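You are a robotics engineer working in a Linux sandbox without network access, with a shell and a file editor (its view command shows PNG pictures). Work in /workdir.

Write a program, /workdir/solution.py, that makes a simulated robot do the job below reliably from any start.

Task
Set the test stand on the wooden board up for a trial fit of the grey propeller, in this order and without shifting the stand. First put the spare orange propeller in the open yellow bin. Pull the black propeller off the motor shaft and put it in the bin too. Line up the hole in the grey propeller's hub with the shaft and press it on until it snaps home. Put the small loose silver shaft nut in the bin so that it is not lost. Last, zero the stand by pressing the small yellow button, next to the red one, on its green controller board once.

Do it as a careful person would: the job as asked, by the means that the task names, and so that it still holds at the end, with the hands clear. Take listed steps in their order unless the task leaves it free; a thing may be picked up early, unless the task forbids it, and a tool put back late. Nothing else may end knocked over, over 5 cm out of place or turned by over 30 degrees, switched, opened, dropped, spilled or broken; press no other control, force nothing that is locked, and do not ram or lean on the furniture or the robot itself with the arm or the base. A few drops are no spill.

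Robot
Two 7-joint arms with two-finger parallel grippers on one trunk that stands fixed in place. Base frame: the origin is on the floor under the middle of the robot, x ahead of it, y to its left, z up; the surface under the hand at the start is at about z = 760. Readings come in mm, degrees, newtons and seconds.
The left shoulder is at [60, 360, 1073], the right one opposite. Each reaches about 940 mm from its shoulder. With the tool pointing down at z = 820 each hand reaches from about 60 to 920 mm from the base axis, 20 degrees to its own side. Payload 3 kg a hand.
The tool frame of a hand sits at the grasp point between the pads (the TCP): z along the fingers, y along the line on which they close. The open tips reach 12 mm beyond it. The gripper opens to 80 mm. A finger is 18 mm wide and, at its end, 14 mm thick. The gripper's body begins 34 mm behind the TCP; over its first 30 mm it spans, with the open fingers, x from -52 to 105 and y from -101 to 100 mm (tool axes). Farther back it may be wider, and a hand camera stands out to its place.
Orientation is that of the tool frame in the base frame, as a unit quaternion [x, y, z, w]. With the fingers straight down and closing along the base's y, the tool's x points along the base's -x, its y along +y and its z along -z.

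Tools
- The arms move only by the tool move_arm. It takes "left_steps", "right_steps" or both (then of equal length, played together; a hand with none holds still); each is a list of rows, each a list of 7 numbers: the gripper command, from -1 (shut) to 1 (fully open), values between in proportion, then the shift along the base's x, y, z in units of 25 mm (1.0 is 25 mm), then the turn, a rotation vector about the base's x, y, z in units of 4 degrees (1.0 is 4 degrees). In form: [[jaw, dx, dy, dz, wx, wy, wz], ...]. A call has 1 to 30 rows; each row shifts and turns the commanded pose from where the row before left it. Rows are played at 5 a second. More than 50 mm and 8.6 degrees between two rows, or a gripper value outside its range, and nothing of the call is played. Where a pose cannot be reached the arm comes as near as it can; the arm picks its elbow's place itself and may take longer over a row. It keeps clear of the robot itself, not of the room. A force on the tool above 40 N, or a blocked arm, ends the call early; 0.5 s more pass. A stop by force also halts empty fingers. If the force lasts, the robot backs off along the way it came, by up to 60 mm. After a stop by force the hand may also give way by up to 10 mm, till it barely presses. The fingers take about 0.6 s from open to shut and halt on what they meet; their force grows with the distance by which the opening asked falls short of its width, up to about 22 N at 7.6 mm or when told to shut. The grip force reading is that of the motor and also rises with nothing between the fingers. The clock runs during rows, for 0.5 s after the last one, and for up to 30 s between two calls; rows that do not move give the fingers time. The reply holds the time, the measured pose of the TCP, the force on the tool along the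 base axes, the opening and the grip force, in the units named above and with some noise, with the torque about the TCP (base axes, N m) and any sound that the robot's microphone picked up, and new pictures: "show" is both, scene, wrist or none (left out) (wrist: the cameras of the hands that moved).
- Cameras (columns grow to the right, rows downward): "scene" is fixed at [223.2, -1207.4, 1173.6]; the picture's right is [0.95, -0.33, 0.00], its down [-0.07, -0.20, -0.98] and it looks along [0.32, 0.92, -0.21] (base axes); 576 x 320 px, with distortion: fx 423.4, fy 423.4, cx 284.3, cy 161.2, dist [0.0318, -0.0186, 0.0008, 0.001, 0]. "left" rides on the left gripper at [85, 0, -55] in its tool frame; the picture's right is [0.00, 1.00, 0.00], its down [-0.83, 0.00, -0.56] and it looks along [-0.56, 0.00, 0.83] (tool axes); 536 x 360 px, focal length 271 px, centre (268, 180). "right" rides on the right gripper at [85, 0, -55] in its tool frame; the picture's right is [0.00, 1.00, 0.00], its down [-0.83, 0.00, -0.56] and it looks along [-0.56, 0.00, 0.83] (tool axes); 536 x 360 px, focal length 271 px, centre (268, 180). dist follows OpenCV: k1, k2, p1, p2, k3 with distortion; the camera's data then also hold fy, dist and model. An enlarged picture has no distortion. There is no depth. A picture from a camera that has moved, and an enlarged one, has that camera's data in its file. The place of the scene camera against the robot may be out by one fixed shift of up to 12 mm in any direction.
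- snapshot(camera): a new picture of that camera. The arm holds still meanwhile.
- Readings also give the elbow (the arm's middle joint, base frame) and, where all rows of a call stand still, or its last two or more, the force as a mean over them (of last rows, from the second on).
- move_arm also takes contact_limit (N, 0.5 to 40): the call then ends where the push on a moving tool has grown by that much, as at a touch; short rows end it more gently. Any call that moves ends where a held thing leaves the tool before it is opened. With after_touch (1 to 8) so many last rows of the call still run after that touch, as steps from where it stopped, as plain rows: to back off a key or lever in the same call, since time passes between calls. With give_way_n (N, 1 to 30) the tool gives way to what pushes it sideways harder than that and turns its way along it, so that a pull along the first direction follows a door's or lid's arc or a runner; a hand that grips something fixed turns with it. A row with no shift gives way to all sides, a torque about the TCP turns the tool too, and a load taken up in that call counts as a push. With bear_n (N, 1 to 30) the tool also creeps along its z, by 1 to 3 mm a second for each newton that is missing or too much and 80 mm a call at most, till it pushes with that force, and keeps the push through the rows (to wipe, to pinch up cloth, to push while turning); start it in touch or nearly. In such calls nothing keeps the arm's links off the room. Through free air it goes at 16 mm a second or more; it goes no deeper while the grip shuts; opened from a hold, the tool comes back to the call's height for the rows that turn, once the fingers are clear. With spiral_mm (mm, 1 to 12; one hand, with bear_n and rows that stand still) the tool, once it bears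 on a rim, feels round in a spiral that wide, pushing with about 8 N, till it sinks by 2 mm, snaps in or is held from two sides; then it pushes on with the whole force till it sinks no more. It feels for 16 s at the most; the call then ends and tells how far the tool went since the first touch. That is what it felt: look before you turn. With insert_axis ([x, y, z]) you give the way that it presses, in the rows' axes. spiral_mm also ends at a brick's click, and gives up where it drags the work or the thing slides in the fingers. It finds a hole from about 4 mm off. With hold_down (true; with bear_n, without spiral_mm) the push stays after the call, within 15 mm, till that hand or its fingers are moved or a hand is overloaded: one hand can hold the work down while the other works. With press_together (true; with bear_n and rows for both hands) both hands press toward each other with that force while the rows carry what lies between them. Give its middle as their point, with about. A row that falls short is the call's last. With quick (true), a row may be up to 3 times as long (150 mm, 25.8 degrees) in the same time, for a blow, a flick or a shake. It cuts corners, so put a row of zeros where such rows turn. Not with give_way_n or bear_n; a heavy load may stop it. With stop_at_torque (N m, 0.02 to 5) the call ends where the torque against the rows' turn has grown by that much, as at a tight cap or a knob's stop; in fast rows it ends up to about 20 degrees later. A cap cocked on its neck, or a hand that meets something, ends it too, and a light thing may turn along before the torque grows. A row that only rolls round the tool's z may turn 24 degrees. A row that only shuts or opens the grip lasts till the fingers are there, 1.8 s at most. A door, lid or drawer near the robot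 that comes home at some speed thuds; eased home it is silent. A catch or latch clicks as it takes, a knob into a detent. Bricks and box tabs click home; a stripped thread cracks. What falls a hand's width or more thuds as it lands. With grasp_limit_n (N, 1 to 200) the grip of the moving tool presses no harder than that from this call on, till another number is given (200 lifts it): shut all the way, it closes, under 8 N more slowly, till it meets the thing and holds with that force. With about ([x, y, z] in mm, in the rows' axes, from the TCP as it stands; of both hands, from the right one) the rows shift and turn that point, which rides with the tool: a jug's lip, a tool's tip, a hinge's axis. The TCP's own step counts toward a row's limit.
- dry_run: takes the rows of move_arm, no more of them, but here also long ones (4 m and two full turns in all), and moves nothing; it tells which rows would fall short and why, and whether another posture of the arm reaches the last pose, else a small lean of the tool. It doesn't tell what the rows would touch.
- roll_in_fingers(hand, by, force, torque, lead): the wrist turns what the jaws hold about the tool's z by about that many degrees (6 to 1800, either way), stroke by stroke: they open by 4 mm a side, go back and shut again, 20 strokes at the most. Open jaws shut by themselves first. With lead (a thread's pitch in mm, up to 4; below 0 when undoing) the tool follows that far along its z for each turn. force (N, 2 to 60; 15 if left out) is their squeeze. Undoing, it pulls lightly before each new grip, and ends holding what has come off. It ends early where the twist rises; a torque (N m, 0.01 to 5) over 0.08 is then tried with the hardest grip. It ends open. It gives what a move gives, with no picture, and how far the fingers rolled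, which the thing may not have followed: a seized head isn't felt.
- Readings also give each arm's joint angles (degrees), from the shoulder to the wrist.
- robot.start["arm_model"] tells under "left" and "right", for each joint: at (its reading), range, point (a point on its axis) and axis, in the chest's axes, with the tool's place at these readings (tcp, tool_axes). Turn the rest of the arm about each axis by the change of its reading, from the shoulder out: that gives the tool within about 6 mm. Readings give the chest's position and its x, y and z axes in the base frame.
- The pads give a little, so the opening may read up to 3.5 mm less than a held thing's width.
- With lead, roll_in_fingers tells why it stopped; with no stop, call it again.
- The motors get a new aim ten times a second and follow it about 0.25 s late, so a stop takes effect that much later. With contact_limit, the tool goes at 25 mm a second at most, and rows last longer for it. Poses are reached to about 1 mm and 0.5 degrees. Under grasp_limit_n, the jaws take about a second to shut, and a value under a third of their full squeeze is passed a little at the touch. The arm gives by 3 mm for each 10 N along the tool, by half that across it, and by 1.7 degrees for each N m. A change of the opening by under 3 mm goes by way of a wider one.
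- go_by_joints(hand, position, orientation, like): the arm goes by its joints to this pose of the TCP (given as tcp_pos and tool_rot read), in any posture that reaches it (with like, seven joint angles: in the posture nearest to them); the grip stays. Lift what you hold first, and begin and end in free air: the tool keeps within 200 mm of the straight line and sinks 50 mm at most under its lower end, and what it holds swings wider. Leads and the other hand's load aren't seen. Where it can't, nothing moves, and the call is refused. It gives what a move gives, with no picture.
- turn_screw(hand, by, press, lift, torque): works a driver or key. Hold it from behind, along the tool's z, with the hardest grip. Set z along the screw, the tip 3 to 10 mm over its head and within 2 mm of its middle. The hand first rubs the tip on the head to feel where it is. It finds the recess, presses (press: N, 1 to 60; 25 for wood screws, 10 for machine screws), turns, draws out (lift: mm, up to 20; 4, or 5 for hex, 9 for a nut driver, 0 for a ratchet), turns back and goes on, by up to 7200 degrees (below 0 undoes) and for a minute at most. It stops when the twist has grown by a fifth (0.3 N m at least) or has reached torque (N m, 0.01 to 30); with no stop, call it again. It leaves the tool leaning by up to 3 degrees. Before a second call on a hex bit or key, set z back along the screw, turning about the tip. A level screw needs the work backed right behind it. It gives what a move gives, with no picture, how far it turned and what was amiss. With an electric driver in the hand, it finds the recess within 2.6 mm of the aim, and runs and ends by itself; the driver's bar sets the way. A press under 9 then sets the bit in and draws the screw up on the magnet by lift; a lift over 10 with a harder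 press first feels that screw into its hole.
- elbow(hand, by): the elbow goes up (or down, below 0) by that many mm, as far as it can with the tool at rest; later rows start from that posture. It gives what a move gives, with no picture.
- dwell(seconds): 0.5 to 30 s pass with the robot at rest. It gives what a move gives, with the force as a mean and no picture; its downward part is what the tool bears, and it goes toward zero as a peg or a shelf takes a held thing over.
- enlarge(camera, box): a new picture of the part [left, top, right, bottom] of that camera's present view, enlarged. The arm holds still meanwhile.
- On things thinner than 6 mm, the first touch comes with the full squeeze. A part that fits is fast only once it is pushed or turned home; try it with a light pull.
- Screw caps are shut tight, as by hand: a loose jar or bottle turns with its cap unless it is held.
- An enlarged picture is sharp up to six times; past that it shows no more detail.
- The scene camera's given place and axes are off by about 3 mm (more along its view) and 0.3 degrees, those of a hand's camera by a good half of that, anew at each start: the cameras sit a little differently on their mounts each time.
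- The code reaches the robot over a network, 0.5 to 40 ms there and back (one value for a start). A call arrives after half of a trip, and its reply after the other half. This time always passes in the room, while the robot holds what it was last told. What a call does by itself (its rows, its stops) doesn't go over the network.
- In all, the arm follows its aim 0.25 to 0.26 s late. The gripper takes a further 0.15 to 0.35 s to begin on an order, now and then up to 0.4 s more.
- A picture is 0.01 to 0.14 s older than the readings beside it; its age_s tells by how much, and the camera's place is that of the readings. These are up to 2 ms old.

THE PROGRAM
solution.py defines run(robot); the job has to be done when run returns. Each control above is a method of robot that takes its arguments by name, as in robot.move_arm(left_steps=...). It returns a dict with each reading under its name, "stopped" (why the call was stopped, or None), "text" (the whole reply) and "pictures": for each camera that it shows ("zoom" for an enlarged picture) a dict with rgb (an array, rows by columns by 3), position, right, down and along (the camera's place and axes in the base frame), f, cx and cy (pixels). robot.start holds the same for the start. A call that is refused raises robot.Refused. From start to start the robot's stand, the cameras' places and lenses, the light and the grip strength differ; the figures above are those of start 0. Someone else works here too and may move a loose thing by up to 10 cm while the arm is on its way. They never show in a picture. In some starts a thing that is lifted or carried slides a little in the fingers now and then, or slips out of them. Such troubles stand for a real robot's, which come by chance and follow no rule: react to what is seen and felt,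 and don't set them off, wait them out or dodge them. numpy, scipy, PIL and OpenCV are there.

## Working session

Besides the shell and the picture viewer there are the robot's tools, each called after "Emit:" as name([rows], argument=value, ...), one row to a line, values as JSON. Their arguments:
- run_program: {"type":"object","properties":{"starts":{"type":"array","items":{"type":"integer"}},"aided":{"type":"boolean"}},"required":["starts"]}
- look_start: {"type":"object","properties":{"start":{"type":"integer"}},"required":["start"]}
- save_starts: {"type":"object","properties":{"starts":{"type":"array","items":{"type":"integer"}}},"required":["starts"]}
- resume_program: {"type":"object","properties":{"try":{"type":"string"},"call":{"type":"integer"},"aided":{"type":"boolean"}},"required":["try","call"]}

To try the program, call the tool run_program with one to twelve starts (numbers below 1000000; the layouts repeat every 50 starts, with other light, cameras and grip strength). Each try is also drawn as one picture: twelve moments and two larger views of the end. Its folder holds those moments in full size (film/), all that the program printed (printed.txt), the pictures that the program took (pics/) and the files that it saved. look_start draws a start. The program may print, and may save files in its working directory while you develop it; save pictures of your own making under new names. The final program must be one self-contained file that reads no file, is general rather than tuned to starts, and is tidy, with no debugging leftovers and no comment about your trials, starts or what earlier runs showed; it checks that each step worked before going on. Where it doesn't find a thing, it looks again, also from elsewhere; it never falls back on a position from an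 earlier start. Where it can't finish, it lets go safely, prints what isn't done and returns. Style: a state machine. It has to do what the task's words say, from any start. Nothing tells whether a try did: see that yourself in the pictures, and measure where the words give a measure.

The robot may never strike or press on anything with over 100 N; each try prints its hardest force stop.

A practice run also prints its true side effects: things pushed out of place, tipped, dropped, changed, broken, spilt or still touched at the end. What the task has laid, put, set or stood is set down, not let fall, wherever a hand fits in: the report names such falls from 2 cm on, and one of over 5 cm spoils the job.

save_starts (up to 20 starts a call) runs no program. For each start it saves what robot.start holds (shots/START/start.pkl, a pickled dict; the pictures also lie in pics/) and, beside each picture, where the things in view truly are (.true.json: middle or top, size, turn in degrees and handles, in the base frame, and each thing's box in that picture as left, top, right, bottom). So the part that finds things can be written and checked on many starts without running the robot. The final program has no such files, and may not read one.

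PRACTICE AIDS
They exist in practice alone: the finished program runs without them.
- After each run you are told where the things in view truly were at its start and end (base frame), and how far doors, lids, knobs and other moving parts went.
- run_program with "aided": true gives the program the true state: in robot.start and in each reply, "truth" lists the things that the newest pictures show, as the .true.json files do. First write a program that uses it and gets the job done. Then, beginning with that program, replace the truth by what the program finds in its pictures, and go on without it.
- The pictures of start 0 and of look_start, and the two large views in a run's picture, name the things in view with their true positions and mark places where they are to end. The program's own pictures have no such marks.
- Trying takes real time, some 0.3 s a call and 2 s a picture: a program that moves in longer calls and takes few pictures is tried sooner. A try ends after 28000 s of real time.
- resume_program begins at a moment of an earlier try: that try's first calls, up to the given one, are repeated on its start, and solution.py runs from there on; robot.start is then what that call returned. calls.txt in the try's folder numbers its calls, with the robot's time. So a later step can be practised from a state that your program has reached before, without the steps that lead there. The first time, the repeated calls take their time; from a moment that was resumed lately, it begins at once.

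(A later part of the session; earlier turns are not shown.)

```bash
cd /workdir; cat dev/src/b_see.py
```

```text
# ---------------------------------------------------------------- loose things

@dataclass(frozen=True)
class Propeller:
    name: str
    span: float
    chord: float
    shade: tuple


ORANGE = Propeller("orange propeller", 178, 18.6, (1.72, 0.56, 0.66))
GREY = Propeller("grey propeller", 203, 16.6, (1.78, 0.04, 0.04))
BLACK = Propeller("black propeller", 215, 18.0, (1.36, 0.06, 0.06))
HUB_RADIUS, HUB_LENGTH, HOLE_RADIUS = 6.9, 9.0, 2.55
NUT_RADIUS, NUT_LENGTH = 5.0, 13.0
BIN_LENGTH, BIN_WIDTH, BIN_HEIGHT, BIN_FLOOR = 235.0, 150.0, 125.0, 4.0


@dataclass
class Sighting:
    """Where a thing lies, the direction of its length and how well it matched."""
    place: np.ndarray
    along: np.ndarray
    score: float


def shades(rgb):
    """Brightness, red over green and green over blue, all as logarithms."""
    logs = np.log(rgb.astype(np.float32) + 8)
    return np.dstack([0.35 * logs.mean(axis=2), logs[..., 0] - logs[..., 1], logs[..., 1] - logs[..., 2]])


def magnitude(image):
    return np.sqrt(np.einsum("...k,...k", image, image))


def summit(scores):
    """The best score of a map, with its column and row to a fraction of a cell."""
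    _, best, _, (column, row) = cv2.minMaxLoc(scores)
    padded = np.pad(scores, 1, mode="reflect")
    lines = padded[row + 1, column:column + 3], padded[row:row + 3, column + 1]
    dx, dy = ((c - a) / max(4 * b - 2 * a - 2 * c, 1e-9) for a, b, c in lines)
    return best, column + dx, row + dy


def match(plan, image, template):
    """Slides a template over an image that is centred on the plan; gives the best mean product and its place."""
    template = (template / np.abs(template).sum()).astype(np.float32)
    scores = cv2.matchTemplate(image.astype(np.float32), template, cv2.TM_CCORR)
    score, column, row = summit(scores)
    return score, plan.point(plan.half + column - scores.shape[1] // 2, plan.half + row - scores.shape[0] // 2)


def peaks(scores, least, apart):
    """Local maxima of a map as (score, column, row), best first."""
    top = (scores >= cv2.dilate(scores, np.ones((apart, apart)))) & (scores > least)
    return sorted(((scores[row, column], column, row) for row, column in np.argwhere(top)), reverse=True)


def distinct(sightings, apart, count):
    """The best few sightings that lie apart from each other."""
    kept = []
    for sighting in sorted(sightings, key=lambda s: -s.score):
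        if len(kept) < count and all(length(sighting.place - other.place) > apart for other in kept):
            kept.append(sighting)
    return kept


def blade_edges(kind, roll):
    """Points on the blades' four edges and the normals there, seen from above with the propeller rolled about its length."""
    share, stations = np.linspace(0.14, 0.95, 18), [0.1, 0.2, 0.3, 0.5, 0.7, 0.9, 1.0]
    middle = np.interp(share, stations, [0, 0.4, 1, 1.9, 1.1, -0.8, -1.4]) * -cos(roll)
    half = np.interp(share, stations, [0.36, 0.45, 0.71, 1, 0.97, 0.67, 0.2]) * kind.chord / 2
    pitch = np.interp(share, [0.3, 1], [0.6, 0.18])
    halves = {end: np.maximum(half * abs(cos(roll) - end * sin(roll) * pitch), 1) for end in (1, -1)}
    points = np.array([end * (share * kind.span / 2 + 1j * (middle + side * halves[end])) for end in halves for side in (1, -1)])
    return points, 1j * np.exp(1j * np.angle(np.gradient(points, axis=1)))


class Edges(Plan):
    """A plan of the table with the direction of its edges, however faint. Its places are complex numbers."""

    def __init__(self, view, middle, reach):
        super().__init__(view, at_height(middle, TABLE + 6), reach, 0.7)
        self.shade = shades(self.rgb)
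        smooth = cv2.GaussianBlur(np.log(self.rgb + 8), (0, 0), 1.15)
        slope = cv2.Sobel(smooth, -1, 1, 0) + 1j * cv2.Sobel(smooth, -1, 0, 1)
        energy = (np.abs(slope) ** 2).mean(axis=2)
        faint = 0.0045 + 0.03 * cv2.dilate(energy, np.ones((9, 9)))
        self.normals = (slope ** 2).mean(axis=2) / (energy + faint) * self.seen  # at twice their angle
        around = (np.arange(-14, 15) + 1j * np.arange(-14, 15)[:, None]) * self.step
        rings = sum(np.exp(-(np.abs(around) - radius) ** 2) for radius in (HUB_RADIUS, HOLE_RADIUS))
        rings = rings / rings.sum() * np.exp(2j * np.angle(around))
        self.hubs = sum(cv2.filter2D(part(self.normals), -1, part(rings)) for part in (np.real, np.imag))

    def flat(self, point):
        return complex(*(point - self.middle)[:2])

    def at(self, image, places):
        rows, columns = (np.rint(part / self.step).astype(int) + self.half for part in (places.imag, places.real))
        return image[rows, columns]

    def fit(self, kind, hubs, angles, roll):
        """The best fit of a propeller among hub places and angles: by its hub, its edges, the weakest most, and its shade."""
        points, normals = (np.exp(1j * np.radians(angles))[:, None, None] * part for part in blade_edges(kind, roll))
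        points = hubs[:, None, None, None] + points
        seen = self.at(self.seen, points)
        edges = ((self.at(self.normals, points) * np.conj(normals) ** 2).real.sum(axis=-1) + 0.5) / (seen.sum(axis=-1) + 2)
        scores = 0.35 * (edges.mean(axis=-1) + edges.min(axis=-1)) + 0.3 * self.at(self.hubs, hubs)[:, None]
        hub, angle = np.unravel_index(scores.argmax(), scores.shape)
        inside = (points[hub, angle, ::2] + points[hub, angle, 1::2]) / 2
        shown = self.at(self.shade, inside[self.at(self.seen, inside)])
        off_shade = length(np.median(shown, axis=0) - kind.shade) if len(shown) > 10 else 1
        return Sighting(self.middle + [hubs[hub].real, hubs[hub].imag, 0], heading(angles[angle]),
                        scores[hub, angle] - 2 * max(off_shade - 0.2, 0))


def find_propeller(view, kind, middle, reach):
    """Tries the propeller's outline on everything that looks like a hub."""
    plan = Edges(view, middle, reach + kind.span / 2 + 8)
    hubs = peaks(plan.hubs * (np.hypot(plan.x, plan.y) < reach), 0.12, 11)[:80]
    guesses = [plan.fit(kind, np.array([plan.flat(plan.point(column, row))]), np.arange(180), roll)
               for _, column, row in hubs for roll in (0, 180, 70, -70)]
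    shifts = (np.arange(-3, 4) + 1j * np.arange(-3, 4)[:, None]).ravel() * plan.step
    fits = [plan.fit(kind, plan.flat(guess.place) + shifts, bearing(guess.along) + np.arange(-2, 2.1, 0.5), roll)
            for guess in distinct(guesses, 4, 4) for roll in (0, 180, 35, -35, 70, -70)]
    best = max(fits, key=lambda fit: fit.score, default=None)
    if best is None or best.score < 0.47:
        return None
    contrast, hole = find_hole(view, best.place + 3 * UP, UP, 3)
    if contrast > 0.15:
        best.place = hole - 3 * UP
    return best


def find_hole(view, middle, normal, reach):
    """The dark bore in a light hub's face near middle, and its contrast."""
    ex = unit(np.cross(normal, view.axes[1]))
    plan = Plan(view, middle, reach + HUB_RADIUS, 0.2, ex, np.cross(normal, ex))
    radius = np.hypot(plan.x, plan.y)[int(reach * 5):-int(reach * 5), int(reach * 5):-int(reach * 5)]
    bore, face = radius < HOLE_RADIUS, (radius > HOLE_RADIUS) & (radius < HUB_RADIUS - 2)
    return match(plan, np.log(plan.rgb.mean(axis=2) + 8), face / face.sum() - bore / bore.sum())


def fit_hub(view, middle, axes):
    """Fits the rim and both ends of the bore to a held hub, seen a little from the side of its first axis.

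    The axes run along the blades, across them and out of the hub's face. Gives the shift from
    middle along them, the tilt about the second one, and how clearly the weakest edge shows.
    """
    light = np.log(view.rgb.mean(axis=2, dtype=np.float32) + 8)

    def edge(centres, radius, angles, blur):
        smooth = cv2.GaussianBlur(light, (0, 0), blur)
        slope = np.dstack([cv2.Sobel(smooth, -1, 1, 0), cv2.Sobel(smooth, -1, 0, 1)]) * blur
        ring = np.column_stack([np.cos(np.radians(angles)), np.sin(np.radians(angles))]) @ axes[:2]
        pixels = view.pixel(centres[:, None] + radius * ring)
        normals = pixels - view.pixel(centres[:, None])
        across = (cv2.remap(slope, pixels.astype(np.float32), None, cv2.INTER_LINEAR) * normals).sum(axis=2)
        across = np.abs(across) / magnitude(normals)
        return (across / (across + 0.6)).mean(axis=1)

    face = expected = middle + axes[2] * HUB_LENGTH / 2
    sight = unit(face - view.origin)
    for counts, steps, blur in (((32, 5, 4), (0.25, 0.25, 2), 2.5), ((5, 5, 8), (0.06, 0.06, 0.3), 1.2)):
        ticks = [np.arange(-count, count + 1) * step for count, step in zip(counts, steps)]
        faces = face + np.stack(np.meshgrid(*ticks), -1).reshape(-1, 3) @ np.array([axes[0], axes[1], sight])
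        bore, rim = edge(faces, HOLE_RADIUS, np.arange(0, 360, 10), blur), edge(faces, HUB_RADIUS, np.r_[-40:41:8, 120:241:6], blur)
        best = np.argmax(bore + rim)
        face = faces[best]
    note("face", axes @ (face - expected), bore[best], rim[best])  #DBG
    depth = (face - expected) @ axes[2]
    if abs(depth) < 2.5:  # less than the picture tells about depth
        face = face - sight * depth / (sight @ axes[2])
    tilts = np.arange(-5, 14, 0.25)
    outward = np.column_stack([np.sin(np.radians(tilts)), 0 * tilts, np.cos(np.radians(tilts))]) @ axes
    far_end = edge(face - outward * HUB_LENGTH, HOLE_RADIUS, np.arange(150, 211, 5), 1.2)
    tilt = np.argmax(far_end)
    shift = axes @ (face - outward[tilt] * HUB_LENGTH / 2 - middle)
    return shift, tilts[tilt], min(bore[best], rim[best], far_end[tilt] - 0.25)


def blobs(mask):
    """Outlines of a mask's regions, largest first."""
    contours, _ = cv2.findContours(mask.astype(np.uint8), cv2.RETR_EXTERNAL, cv2.CHAIN_APPROX_NONE)
    return sorted(contours, key=cv2.contourArea, reverse=True)


def is_yellow(rgb):
    _, red, green = np.moveaxis(shades(rgb), 2, 0)
    return (green - red > 0.34) & (red > -0.12) & (red < 0.36)


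def yellow_regions(rgb, seen):
    """Outlines of the yellow regions, largest first and without the small ones."""
    regions = blobs(cv2.morphologyEx((is_yellow(rgb) & seen).astype(np.uint8), cv2.MORPH_OPEN, np.ones((3, 3))))
    return [region for region in regions if cv2.contourArea(region) >= 0.03 * cv2.contourArea(regions[0])]


def find_bin(view, middle, reach):
    """The rectangle round the bin's yellow, at the height of the rim; the score is 1 for a true fit."""
    plan = Plan(view, at_height(middle, TABLE + BIN_HEIGHT), reach, 1)
    outline, *others = yellow_regions(plan.rgb, plan.seen) or [None]
    if outline is None or cv2.contourArea(cv2.convexHull(outline)) < 0.2 * BIN_LENGTH * BIN_WIDTH:
        return None
    for region in others:
        joined = np.vstack([outline, region])
        if all(np.sort(cv2.minAreaRect(joined)[1]) < [BIN_WIDTH + 15, BIN_LENGTH + 15]):
            outline = joined
    centre, size, angle = cv2.minAreaRect(outline)
    along = heading(angle if size[0] > size[1] else angle + 90)
    misfit = max(abs(max(size) - BIN_LENGTH), abs(min(size) - BIN_WIDTH))
    return Sighting(at_height(plan.point(*centre), TABLE), along if along @ X > 0 else -along, 1 - misfit / 100)


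def bin_has_moved(view, box):
    """Whether the bin's outline fits a picture from close by clearly better somewhere else."""
    regions = yellow_regions(view.rgb, view.clear > 0)
    if not regions:
        return True
    pixels = np.argwhere(view.clear[::10, ::10]) * 10
    yellow = cv2.fillConvexPoly(np.zeros_like(view.clear), cv2.convexHull(np.vstack(regions)), 1)[tuple(pixels.T)] > 0
    ways = np.column_stack([(pixels[:, ::-1] - view.centre) / view.f, np.ones(len(pixels))]) @ view.axes
    drops = view.origin[2] - TABLE - np.linspace(0, BIN_HEIGHT, 8)
    hits = view.origin + drops[:, None, None] * ways / np.maximum(-ways[:, 2:], 0.01) - box.place
    ahead, aside = hits @ box.along, hits @ np.cross(UP, box.along)

    def misfit(x, y):
        return np.mean(yellow != ((np.abs(ahead - x) < BIN_LENGTH / 2) & (np.abs(aside - y) < BIN_WIDTH / 2)).any(axis=0))

    fits = [(misfit(x, y), math.hypot(x, y) > 15) for x in range(-120, 121, 10) for y in range(-120, 121, 10)]
    note("bin misfit", min(fit for fit, far in fits if far), min(fit for fit, far in fits if not far))  #DBG
    return min(fit for fit, far in fits if far) < min(fit for fit, far in fits if not far) - 0.015


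def background(plan):
    """The shades of a plan without its small things."""
    coarse = cv2.resize(np.clip(plan.rgb, 0, 255).astype(np.uint8), None, fx=0.25, fy=0.25, interpolation=cv2.INTER_AREA)
    return shades(cv2.resize(cv2.medianBlur(coarse, 15), plan.rgb.shape[1::-1]))


def propeller_in_bin(view, kind, box):
    """Whether enough that is redder or darker than the yellow shows between the bin's walls."""
    plan = Plan(view, box.place + 15 * UP, BIN_LENGTH / 2, 1, box.along, np.cross(UP, box.along))
    change = shades(plan.rgb) - background(plan)
    shows = change[..., 1] > 0.25 if kind is ORANGE else change[..., 0] < -0.22
    return (shows & plan.seen & (np.abs(plan.x) < BIN_LENGTH / 2 - 25) & (np.abs(plan.y) < BIN_WIDTH / 2 - 10)).sum() > 500


def nut_in_bin(view, box):
    """Whether a speck breaks the bin's smooth floor away from the propellers; there the nut mirrors the yellow."""
    plan = Plan(view, box.place + (BIN_FLOOR + NUT_RADIUS) * UP, BIN_LENGTH / 2, 0.5, box.along, np.cross(UP, box.along))
    floor = (plan.seen & (np.abs(plan.x) < BIN_LENGTH / 2 - 25) & (np.abs(plan.y) < BIN_WIDTH / 2 - 4)).astype(np.uint8)
    shade = shades(plan.rgb)
    for region in blobs(floor & ((shade[..., 1] > 0.4) | (shade[..., 2] < 0.25))):
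        if max(cv2.minAreaRect(region)[1]) * plan.step > 2 * NUT_LENGTH:
            cv2.drawContours(floor, [region], 0, 0, cv2.FILLED)
    floor = cv2.erode(floor, np.ones((15, 15)))
    light = cv2.GaussianBlur(shade[..., 0], (0, 0), 1.2)
    dx, dy = cv2.Sobel(light, -1, 1, 0), cv2.Sobel(light, -1, 0, 1)
    xx, xy, yy = (cv2.GaussianBlur(product * floor, (0, 0), 6) for product in (dx * dx, dx * dy, dy * dy))
    weaker_slope = np.sqrt(np.maximum((xx + yy) / 2 - np.hypot((xx - yy) / 2, xy), 0))
    note("speck", [(round(float(s), 3), int(c - plan.half) // 2, int(r - plan.half) // 2) for s, c, r in peaks(weaker_slope, 0.001, 41)[:2]])  #DBG
    return weaker_slope.max() > 0.06


def find_nuts(view, middle, reach):
    """Lone, light and colourless spots as long as the nut; its flanks mirror the ground and may be missing."""
    step = 0.5
    plan = Plan(view, at_height(middle, TABLE + NUT_RADIUS + 1), reach + 15, step)
    shade = shades(plan.rgb)
    ground = background(plan)
    tint, own_tint = ground[..., 1:].sum(axis=2), shade[..., 1:].sum(axis=2)
    differs = np.where(tint > 0.2, own_tint < 0.7 * tint, (shade - ground)[..., 0] > 0.2) & plan.seen
    mask = cv2.morphologyEx(differs.astype(np.uint8), cv2.MORPH_CLOSE, np.ones((5, 5)))
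    sight = view.origin - plan.middle
    blur = 1.5 * length(sight) / view.f
    expected = NUT_LENGTH + 2 * NUT_RADIUS * (length(sight) / sight[2] - 1)
    found = []
    for region in blobs(cv2.morphologyEx(mask, cv2.MORPH_OPEN, np.ones((3, 3)))):
        centre, size, _ = cv2.minAreaRect(region)
        short, long = min(size) * step, max(size) * step
        if not (3.5 < short < 2 * NUT_RADIUS + 3 + blur and 8.3 < long < expected + 3 + blur):
            continue
        apart = np.hypot(plan.x - (centre[0] - plan.half) * step, plan.y - (centre[1] - plan.half) * step)
        around = (apart > long / 2 + 3) & (apart < long / 2 + 6)
        own = shade[apart < 3].mean(axis=0)
        if own[0] > 1.62 and length(own[1:]) < 0.35 and mask[around].mean() < 0.15 and plan.seen[around].mean() > 0.7:
            moments = cv2.moments(region)
            angle = math.degrees(math.atan2(2 * moments["mu11"], moments["mu20"] - moments["mu02"])) / 2
            found.append(Sighting(plan.point(*centre), heading(angle), 1 - abs(long - expected) / 10))
    return distinct(found, 10, 6)
```

```bash
cd /workdir; cat dev/src/c_stand.py; cat dev/src/dbg.py
```

```text
# ---------------------------------------------------------------- the test stand

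AXIS_HEIGHT = 114.0
SHAFT_TIP, FLANGE = 12.0, -3.2  # along the shaft, from the hub's place
BUTTON_SPACING = 13.0
WHITE, SILVER, COPPER, DARK = (1.87, 0.04, 0.06), (1.81, 0.05, 0.07), (1.68, 0.42, 0.5), (1.42, 0.05, 0.03)
# From the rear: start and end along the axis (0 is the hub's middle), radius at both, shade.
MOTOR = [(-42, -38.5, 12, 12, (1.7, 0.08, 0.1)), (-38.5, -33.5, 10, 13, COPPER), (-33.5, -21, 14, 14, SILVER),
         (-21, -19.5, 14, 14, COPPER), (-19.5, -15, 14, 6, COPPER), (-15, -11.3, 3.5, 3.5, COPPER),
         (-11.3, -5, 5.8, 5.8, SILVER), (-5, -3.2, 6.7, 6.7, SILVER), (-3.2, 5.8, 6.7, 6.7, DARK),
         (5.8, SHAFT_TIP, 2.4, 2.4, SILVER)]
MOUNT = [(-67, -42, 17.7, (1.75, 0.06, 0.08), -15), (-67, -42, 17.7, WHITE, 15.5), (-61.5, -48.5, 6.5, (1.7, 0.04, 0.06), 15.5)]


def draw_motor(plan, view, hub, axis, reach):
    """The motor and its mount as they would show on a plan that is centred on hub, and where they are."""
    size = int(reach / plan.step)
    image, mask = np.zeros((2 * size + 1, 2 * size + 1, 3), np.float32), np.zeros((2 * size + 1,) * 2, np.uint8)
    left = np.cross(UP, axis)
    ring = np.array([left * cos(angle) + UP * sin(angle) for angle in range(0, 360, 15)])
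    parts = [(np.vstack([start * axis + near * ring, end * axis + far * ring]), shade) for start, end, near, far, shade in MOTOR]
    block = [(np.array([s * axis + t * left + z * UP for s in (start, end) for t in (-half, half) for z in (low, 15.5)]), shade)
             for start, end, half, shade, low in MOUNT]
    from_front = (view.origin - hub) @ axis > -30
    for points, shade in block + parts if from_front else parts[::-1] + block:
        rays = hub + points - view.origin
        flat = view.origin + rays * ((hub - view.origin)[2] / rays[:, 2:]) - plan.middle
        corners = cv2.convexHull(np.round((flat @ np.array([plan.ex, plan.ey]).T / plan.step + size) * 16).astype(np.int32))
        cv2.fillConvexPoly(image, corners, shade, cv2.LINE_8, 4)
        cv2.fillConvexPoly(mask, corners, 1, cv2.LINE_8, 4)
    return image, mask


def correlate(image, template, mask):
    """Normalised correlation of a masked template; flat regions score low."""
    weight = (mask / mask.sum()).astype(np.float32)
    centred = (template - (template * weight[..., None]).sum(axis=(0, 1))) * mask[..., None]
    product = cv2.matchTemplate(image, centred * weight[..., None], cv2.TM_CCORR)
    spread = cv2.matchTemplate(magnitude(image) ** 2, weight, cv2.TM_CCORR)
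    for channel in cv2.split(image):
        spread -= cv2.matchTemplate(channel, weight, cv2.TM_CCORR) ** 2
    own = (magnitude(centred) ** 2 * weight).sum()
    return 2 * product / (np.maximum(spread, 0) + own)


def slopes(image, blur):
    """How strongly an image changes along its columns and along its rows, from 0 to 1."""
    smooth = cv2.GaussianBlur(image, (0, 0), blur)
    return np.dstack([np.tanh(magnitude(cv2.Sobel(smooth, -1, *way)) * blur * 2.5) for way in ((1, 0), (0, 1))])


def fit_motor(view, middle, reach, angles, step):
    """The best match of the motor model near middle; gives the hub's place and the shaft's direction."""
    middle = at_height(middle, TABLE + AXIS_HEIGHT)
    mean = float(np.mean(angles))
    plan = Plan(view, middle, reach + 70, step, heading(mean), heading(mean + 90))
    image = shades(plan.rgb) * plan.seen[..., None] + np.float32(SILVER) * ~plan.seen[..., None]
    fits = []
    for angle in angles:
        axis = heading(angle)
        model, mask = draw_motor(plan, view, middle + 27 * axis, axis, 70)
        scores = correlate(image, model, mask)
        if step < 0.5:
            edges = slopes(model, 1) ** 2
            scores = (scores + cv2.matchTemplate(slopes(image, 1.5), edges / edges.sum(), cv2.TM_CCORR)) / 2
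        score, column, row = summit(scores)
        bell = plan.point(plan.half + column - scores.shape[1] // 2, plan.half + row - scores.shape[0] // 2)
        fits.append(Sighting(bell + 27 * axis, axis, score))
    return max(fits, key=lambda fit: fit.score)


def light_green(shade):
    return (shade[..., 0] > 1.62) & (shade[..., 1] < -0.04) & (shade[..., 2] > 0.1) & (shade[..., 2] < 0.55)


def spot_boards(view):
    """Middles of light green circuit boards."""
    plan = Plan(view, view.onto(view.centre, UP * (TABLE + 20)), 420, 2)
    green = cv2.GaussianBlur((light_green(shades(plan.rgb)) & plan.seen).astype(np.float32), (0, 0), 10)
    return [Sighting(plan.point(column, row), X, score) for score, column, row in peaks(green, 0.08, 41)[:3]]


def spot_motor(view, board):
    """Tries the motor model on the copper-coloured patches round a circuit board."""
    plan = Plan(view, at_height(board, TABLE + AXIS_HEIGHT), 200, 2)
    shade = shades(plan.rgb)
    copper = np.exp(-(magnitude(shade - np.float32(COPPER)) / 0.22) ** 2) * plan.seen
    light = np.exp(-(magnitude(shade - np.float32(WHITE)) / 0.2) ** 2) * plan.seen
    patches = (cv2.GaussianBlur(copper, (0, 0), 3) - cv2.GaussianBlur(copper, (0, 0), 12)) * cv2.GaussianBlur(light, (0, 0), 12)
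    patches *= np.hypot(plan.x, plan.y) < 170
    fits = [fit_motor(view, plan.point(column, row), 20, range(0, 360, 10), 2) for _, column, row in peaks(patches, 0.003, 15)[:5]]
    return max((fit for fit in fits if fit.score > 0.55), key=lambda fit: fit.score, default=None)


def facing(view, middle, axis, reach, step):
    """The plan of a plane across the shaft."""
    return Plan(view, middle, reach, step, np.cross(UP, axis), UP)


def find_disc(plan, image, radius, surround):
    """A round patch that is higher in image than the ring about it; gives the difference and its middle."""
    size = int(surround / plan.step)
    apart = np.hypot(*np.mgrid[-size:size + 1, -size:size + 1]) * plan.step
    disc, ring = apart < radius, (apart > radius) & (apart < surround)
    contrast, place = match(plan, image, disc / disc.sum() - ring / ring.sum())
    return 2 * contrast, place


def find_shaft_tip(view, hub, axis):
    """The hub's middle, from the bright end of the shaft in the black hub."""
    plan = facing(view, hub + SHAFT_TIP * axis, axis, 13, 0.15)
    contrast, tip = find_disc(plan, np.log(plan.rgb.mean(axis=2) + 8), 2.4, 4.5)
    return tip - SHAFT_TIP * axis if contrast > 0.3 else None


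def tint(plan):
    return np.clip(shades(plan.rgb)[..., 1:].sum(axis=2), 0.2, 0.8)


def find_flange(view, hub, axis):
    """The hub's middle, from the colourless flange in front of the copper bell."""
    plan = facing(view, hub + FLANGE * axis, axis, 16, 0.15)
    contrast, flange = find_disc(plan, -tint(plan), HUB_RADIUS, 9)
    return flange - FLANGE * axis if contrast > 0.25 else None


def along_blades(plan, image, angle, near, far):
    """The mean of image on a line through the plan's middle."""
    ahead, aside = plan.x * cos(angle) + plan.y * sin(angle), plan.y * cos(angle) - plan.x * sin(angle)
    return image[(np.abs(aside) < 2) & (np.abs(ahead) > near) & (np.abs(ahead) < far) & plan.seen].mean()


def find_blades(view, hub, axis):
    """The direction of the black propeller's upper blade: the middle of the darkest line through the hub."""
    plan = facing(view, hub + 2 * axis, axis, 90, 0.7)
    light = np.log(plan.rgb.mean(axis=2) + 8)
    angles = np.arange(0, 180, 2)
    levels = np.array([along_blades(plan, light, angle, 9, 90) for angle in angles])
    depth = np.median(levels) - levels.min()
    if depth < 0.35:
        return None
    weights = np.maximum(levels.min() + depth / 2 - levels, 0)
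    angle = np.degrees(np.angle(weights @ np.exp(2j * np.radians(angles)))) / 2 % 180
    return plan.ex * cos(angle) + plan.ey * sin(angle)


def blades_on_shaft(view, hub, axis, blade):
    """Whether colourless blade roots cover the copper bell on both sides of the hub."""
    plan = facing(view, hub, axis, 14, 0.3)
    angle = math.degrees(math.atan2(blade @ plan.ey, blade @ plan.ex))
    levels = [along_blades(plan, tint(plan), angle + change, 8, 10.5) for change in range(-45, 135, 15)]
    return min(levels[:7]) < 0.33 and max(levels) > 0.55


def find_buttons(view, middle, reach):
    """The yellow and the red cap, a button's spacing apart on green, on the level of middle."""
    plan = Plan(view, middle, reach, 0.25)
    shade = shades(plan.rgb)
    green = cv2.blur(((shade[..., 1] < -0.02) & (shade[..., 2] > 0.05)).astype(np.float32), (81, 81))

    def caps(colour):
        spots = cv2.GaussianBlur(colour, (0, 0), 4) - cv2.GaussianBlur(colour, (0, 0), 12)
        return [(score, plan.point(column, row)) for score, column, row in peaks(spots * plan.seen * (green > 0.25), 0.06, 17)[:12]]

    yellows = caps(np.clip(shade[..., 2] - 1.5 * np.maximum(shade[..., 1] - 0.15, 0), 0.2, 0.9))
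    reds = caps(np.clip(shade[..., 1] - np.maximum(shade[..., 2] - 0.1, 0), 0.1, 0.7))
    pairs = [(first * second, yellow, red) for first, yellow in yellows for second, red in reds
             if abs(length(yellow - red) - BUTTON_SPACING) < 2]
    return max(pairs, key=lambda pair: pair[0])[1:] if pairs else None
import pickle, builtins
np.set_printoptions(precision=1,suppress=True,linewidth=220)
_log=open('log.txt','w')
def note(*a): builtins.print(*a,file=_log,flush=True)
def log(arm,r,n,opt):
    note('%.0f'%r['t'],arm.name,n,arm.p,'F',arm.force,'w',arm.width,'J',np.round(r[arm.name+'_joint angles']).astype(int),arm.heard,arm.stop[:90],opt or '')
def truth(r,name):
    for t in r.get('truth',[]):
        if t['name']==name: return t
def keep(name,view):
    pickle.dump(view.__dict__,open(name+'.pkl','wb')); cv2.imwrite(name+'.png',view.rgb[:,:,::-1]); return view
def inhand(job,name,tag):
    A=job.arm
    if 'truth' not in A.robot.start: return
    t=truth(A.robot.snapshot(camera=A.name),name)
    note('   TRUE',name,tag,t and (A.R.T@(np.array(t['centre'])-A.p),t['centre'],t['yaw'],t['tilt'],t['foot_top_z']),'believed',job.grip.hub)
```

```bash
cd /workdir; sed -n 1,340p dev/src/d_job.py
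```

```text
# ---------------------------------------------------------------- the job

@dataclass(eq=False)
class Grip:
    """Where a held propeller's hub is in the tool frame, and how far the tool leans against the hub's axis."""
    hub: np.ndarray
    lean: float


def table_grip(angle):
    """The grip on a thing that lies on the table, for a tool that leans by angle."""
    return Grip(np.array([-8.4 * sin(angle), 0, 8 + 4 * abs(sin(angle))]), angle)


NUT = "shaft nut"
GRIP_LEAN = 35
SHAFT_GRIP = Grip(np.array([-3.4, 0.0, 5.2]), GRIP_LEAN)  # off the table the fingers can go deeper
ANY_LEAN = (0, 20, GRIP_LEAN, -20)
HUB_AXES = np.array([[cos(GRIP_LEAN), 0, sin(GRIP_LEAN)], [0, 1, 0], [sin(GRIP_LEAN), 0, -cos(GRIP_LEAN)]])
PINCH_INSET = 16
PINCH_HEIGHT = BIN_HEIGHT - 30  # as low as the hand goes over the bin's rim
SEATED = FLANGE + HUB_LENGTH / 2
STEPS = {"orange": "the orange propeller is not in the bin", "black": "the black propeller is not in the bin",
         "grey": "the grey propeller is not on the shaft", "nut": "the shaft nut is not in the bin",
         "zero": "the stand is not zeroed"}


def box_gap(points, box, low, high):
    """The least distance from points to a box that is given in a sighting's own axes; 0 inside."""
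    local = (points - box.place) @ np.column_stack([box.along, np.cross(UP, box.along), UP])
    return float(magnitude(local - np.clip(local, low, high)).min())


class Job:
    """The state machine. Each state is a method that returns the name of the next state."""

    def __init__(self, robot):
        self.arms = Arm(robot, "left"), Arm(robot, "right")
        self.undone = list(STEPS)
        self.kind = ORANGE
        self.seen = {}
        self.visits = Counter()
        self.bin = self.first_bin = self.motor = self.board = self.blade = self.button = self.press_heading = None
        self.on_shaft = BLACK
        self.grip = SHAFT_GRIP

    def run(self):
        state = "survey"
        while state != "finish" and self.visits[state] < 8:
            self.visits[state] += 1
            note(">>>>", state)  #DBG
            try:
                state = getattr(self, state)()
            except (Trouble, self.arm.robot.Refused) as trouble:
                print(f"{state}: {trouble}")
                note("TROUBLE", trouble)  #DBG
                if isinstance(trouble, Slip):
                    self.seen[trouble.thing] = Sighting(trouble.place, X, 0)
                state = "recover"
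        self.finish()

    def next_step(self):
        """The state in which the first step that is still open begins."""
        if not self.undone:
            return "finish"
        if self.bin is None or self.motor is None:
            return "survey"
        step = self.undone[0]
        self.kind = {"orange": ORANGE, "black": BLACK}.get(step, GREY)
        if step == "black" and self.on_shaft is BLACK:
            return "measure_shaft"
        if step == "grey" and self.on_shaft is GREY:
            return "check_fit"
        last = self.seen.get(NUT if step == "nut" else self.kind.name)
        if step in ("orange", "black", "nut") and last and self.bin_gap(at_height(last.place, TABLE)) < 80:
            return "check_nut" if step == "nut" else "check_bin"
        return {"nut": "fetch_nut", "zero": "find_button"}.get(step, "fetch_propeller")

    def step_done(self):
        self.undone.pop(0)
        self.visits.clear()
        return self.next_step()

    # ------------------------------------------------------------ choosing arms and poses

    def other(self, arm):
        return self.arms[arm is self.arms[0]]

    def nearest_first(self, point):
        return sorted(self.arms, key=lambda arm: length(point - arm.shoulder))

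    def use(self, arm):
        self.other(arm).park()
        self.arm = arm
        return arm

    def bin_gap(self, points, inset=0):
        size = np.array([BIN_LENGTH / 2 - inset, BIN_WIDTH / 2 - inset, BIN_HEIGHT])
        return box_gap(points, self.bin, -size, size) if self.bin else math.inf

    def in_bin(self, point):
        return self.bin_gap(point, 15) == 0

    def gap(self, points):
        """How far points stay from the bin and the stand."""
        boxes = [((-75, -22, -120), (15, 22, 20)), ((-230, -150, -120), (-8, 125, -75))]
        boxes += [((-5, -108, -108), (10, 108, 108))] if self.on_shaft else []
        return min([self.bin_gap(points)] + [box_gap(points, self.motor, *box) for box in boxes if self.motor])

    def fits(self, arm, p, R, margin):
        """Whether a pose is easy for the arm and keeps its hand and forearm off the bin and the stand."""
        return (arm.comfortable(p, R) and self.gap(arm.wrist(p, R)) > 60 + 65 * length(R[:2, 2])
                and self.gap(p + HAND @ R.T) > margin)

    def choose(self, choices, margin, level):
        """The first choice of arm and pose that fits and can be reached by way of a level."""
        for arm, p, R, *rest in choices:
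            if self.fits(arm, p, R, margin) and self.use(arm).reaches(arm.way(p, R, level)):
                return arm, p, R, *rest
        return None

    def table_grips(self, place, along, arms, leans=(GRIP_LEAN,)):
        """Arms, poses and grips that put the fingertips round a thing on the table, the most natural first."""
        for arm, grip in itertools.product(arms, map(table_grip, leans)):
            for side in sorted((along, -along), key=lambda side: side @ (X - 0.7 * arm.side * Y)):
                R = lean(side, UP, grip.lean)
                yield arm, place - R @ grip.hub, R, grip

    def free_spots(self, along, span, nearest):
        """Places on the table beside the bin for a propeller that lies along a direction, the most open first."""
        shares = np.linspace(-0.5, 0.5, 9)
        things = [thing.place + thing.along * share * (GREY.span if name == GREY.name else NUT_LENGTH)
                  for name, thing in self.seen.items() if name in (GREY.name, NUT) and name not in (a.load for a in self.arms)
                  for share in shares]
        spots = [self.first_bin - 15 * X - np.sign(self.first_bin[1]) * aside * Y for aside in range(200, 461, 20)]
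        return sorted((spot for spot in spots if self.bin_gap(spot) > nearest), key=lambda spot: -min([75] + [
            length(at_height(spot + along * share * span - thing, 0)) for thing in things for share in shares]))

    # ------------------------------------------------------------ looking

    def overhead(self, target, height, zoom=1, arms=None):
        """A picture from straight above the target, or from as near to that as an arm gets."""
        def stations():
            for slant, arm in itertools.product((0, 15, 30), arms or self.nearest_first(target)):
                outward = arm.outward(target)
                for side in (-X, turn(UP, 90 * arm.side) @ outward, turn(UP, 25 * arm.side) @ outward):
                    R = turn(np.cross(outward, UP), slant) @ lean(side, UP, CAMERA_TILT)
                    yield arm, arm.station(target, height, R), R

        choice = self.choose(stations(), 15, CLEAR_HEIGHT)
        if choice is None:
            return None
        arm, p, R = choice
        arm.travel(p, R)
        return arm.look(target, zoom)

    def table_views(self, hint):
        """Pictures of the table with the point that they look at: from above the hint, then from all over."""
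        targets = [at_height(hint, TABLE)] if hint is not None else []
        targets += [np.array([x, y, TABLE]) for x in (580, 400, 760) for y in (-180, 180, -450, 450)]
        for target in targets:
            view = self.overhead(target, 420)
            if view:
                yield view, target

    def locate_bin(self, rough):
        arm, height = (self.arm, 460) if self.arm.load else (self.nearest_first(rough.place)[0], 400)
        for _ in range(3):
            view = self.overhead(rough.place, height, arms=[arm])
            found = view and find_bin(view, rough.place, 260)
            note("bin", found)  #DBG
            if not found:
                break
            if found.score > 0.9 and length(found.place - rough.place) < 30:
                self.bin = found
                return view
            rough = found
        self.bin = None
        raise Trouble("the bin was not found")

    def locate_motor(self):
        """Looks ahead for the stand's green board and the motor beside it, then measures the motor from above."""
        for x, y in ((560, -170), (560, 170), (640, -350), (640, 350), (440, -60), (440, 60)):
            arm = self.use(self.arms[y < 0])
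            arm.travel(np.array([x, y, TABLE + 346]), DOWNWARD)
            view = arm.look()
            for board in spot_boards(view):
                rough = min(length(board.place - a.shoulder) for a in self.arms) < 950 and spot_motor(view, board.place)
                found = rough and self.measure_motor(rough)
                if found:
                    self.motor, self.board = found, board.place
                    return
        raise Trouble("the test stand was not found")

    def measure_motor(self, rough):
        bell = rough.place - 27 * rough.along
        view = self.overhead(bell, 220, 2)
        if view is None:
            return None
        rough = fit_motor(view, bell, 20, bearing(rough.along) + np.arange(-12, 12.1, 2), 1)
        bell = rough.place - 27 * rough.along
        found = fit_motor(self.arm.look(bell, 3), bell, 5, bearing(rough.along) + np.arange(-3, 3.1, 0.5), 0.3)
        note("motor", found)  #DBG
        return found if found.score > 0.62 else None

    def locate_propeller(self, kind):
        """Where the propeller lies now, confirmed from close by."""
        def close_look(rough):
            view = self.overhead(at_height(rough.place, TABLE + 6), 250, arms=self.picking_arms(rough.place))
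            found = view and find_propeller(view, kind, rough.place, 130)
            note("close look", found)  #DBG
            return found

        last = self.seen.get(kind.name)
        found = last and close_look(last)
        if not found:
            for view, target in self.table_views(last and last.place):
                rough = find_propeller(view, kind, target, 260)
                found = rough and close_look(rough)
                if found:
                    break
            else:
                raise Trouble(f"the {kind.name} was not found")
        self.seen[kind.name] = found
        return found

    def locate_nut(self):
        def close_look(rough):
            view = self.overhead(at_height(rough.place, TABLE + NUT_RADIUS), 180, 2)
            found = [nut for nut in find_nuts(view, rough.place, 60) if nut.score > 0.75] if view else []
            note("close look", found)  #DBG
            return found[0] if found else None

        last = self.seen.get(NUT)
        found = last and close_look(last)
        if not found:
            for view, target in self.table_views(last and last.place):
                found = next(filter(None, map(close_look, self.likely_nuts(view, target)[:3])), None)
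                if found:
                    break
            else:
                raise Trouble("the shaft nut was not found")
        self.seen[NUT] = found
        return found

    def likely_nuts(self, view, target, reach=300):
        return [nut for nut in find_nuts(view, target, reach) if nut.place[0] > 280 and self.gap(nut.place) > 0]

    # ------------------------------------------------------------ states

    def survey(self):
        for arm in sorted(self.arms, key=lambda arm: arm.p[1] * arm.side, reverse=True):
            arm.park()
        rough_bin = None
        for count, (view, target) in enumerate(self.table_views(None)):
            for kind in (ORANGE, GREY):
                found = find_propeller(view, kind, target, 260)
                if found and (kind.name not in self.seen or found.score > self.seen[kind.name].score):
                    self.seen[kind.name] = found
            nuts = self.likely_nuts(view, target)
            if nuts and (NUT not in self.seen or nuts[0].score > self.seen[NUT].score):
                self.seen[NUT] = nuts[0]
            found = find_bin(view, target, 350)
            if found and (rough_bin is None or found.score > rough_bin.score):
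                rough_bin = found
            if count and rough_bin:
                break
        else:
            raise Trouble("the bin was not found")
        note(self.seen)  #DBG
        self.locate_bin(rough_bin)
        if self.first_bin is None:
            self.first_bin = self.bin.place
        if self.motor is None:
            self.locate_motor()
        return self.next_step()

    def fetch_propeller(self):
        kind = self.kind
        found = self.locate_propeller(kind)
        if self.in_bin(found.place):
            if kind is GREY:
                raise Trouble("the grey propeller lies in the bin")
            return self.step_done()
        choice = self.choose(self.table_grips(found.place, found.along, self.picking_arms(found.place)), 3, TABLE + 190)
        if choice is None:
            return "move_aside"
        arm, p, R, grip = choice
        arm.jaw = 32 / 40 - 1
        arm.travel(at_height(p, TABLE + 60), R, TABLE + 190)
        near = find_propeller(arm.look(), kind, found.place, 10)
        note("near", near)  #DBG
        if near and abs(near.along @ found.along) > cos(5):
            found = near
        elif self.visits["fetch_propeller"] < 3:
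            return "fetch_propeller"
        R = lean(found.along * np.sign(found.along @ R[:, 0]), UP, grip.lean)
        hub = at_height(found.place, TABLE + HUB_LENGTH / 2)
        self.reach_down(hub - R @ grip.hub, R)
        if not arm.grip(kind.name, 11.5, 15.5):
            if arm.width < 5:
                raise Trouble(f"the fingers missed the {kind.name}")
            return "topple_propeller"
        self.grip = Grip(arm.R.T @ (hub - arm.p) * [1, 0, 1], grip.lean)
        inhand(self, kind.name, "picked")  #DBG
        arm.go(arm.aim[0] + 50 * UP, step=20)
        if kind is GREY:
            return "fit_propeller" if arm is self.shaft_arm() else "recover"
        return "hand_over"

    def picking_arms(self, place):
        return (self.shaft_arm(), self.other(self.shaft_arm())) if self.kind is GREY else self.nearest_first(place)

    def move_aside(self):
        """Takes a hemmed-in propeller by any grip that fits, also by a blade or askew, to lay it down in the open."""
        found = self.seen[self.kind.name]

        def grips():
            for skew, ahead in itertools.product((0, 30, -30, 60, -60), (0, 50, -50, 75, -75)):
                spot, line = found.place + ahead * found.along, turn(UP, skew) @ found.along
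                turned = spot + np.outer(np.linspace(-0.5, 0.5, 9) * self.kind.span - ahead, line)
                if skew == 0 or self.gap(turned) > 0:
                    yield from self.table_grips(spot, line, self.picking_arms(spot), ANY_LEAN)

        choice = self.choose(grips(), 3, CLEAR_HEIGHT)
        if choice is None:
            raise Trouble(f"no hand gets at the {self.kind.name}")
        arm, p, R, self.grip = choice
        note("aside", p - found.place, self.grip, R[:, 1] @ found.along)  #DBG
        arm.jaw = (32 + 55 * abs(R[:, 1] @ found.along)) / 40 - 1
        arm.travel(at_height(p, TABLE + 60), R)
        self.reach_down(p - 2 * UP, R)
        if not arm.grip(self.kind.name, 2.5, 24):
            raise Trouble(f"the fingers missed the {self.kind.name}")
        arm.go(arm.aim[0] + 50 * UP, step=15)
        return "recover"
```

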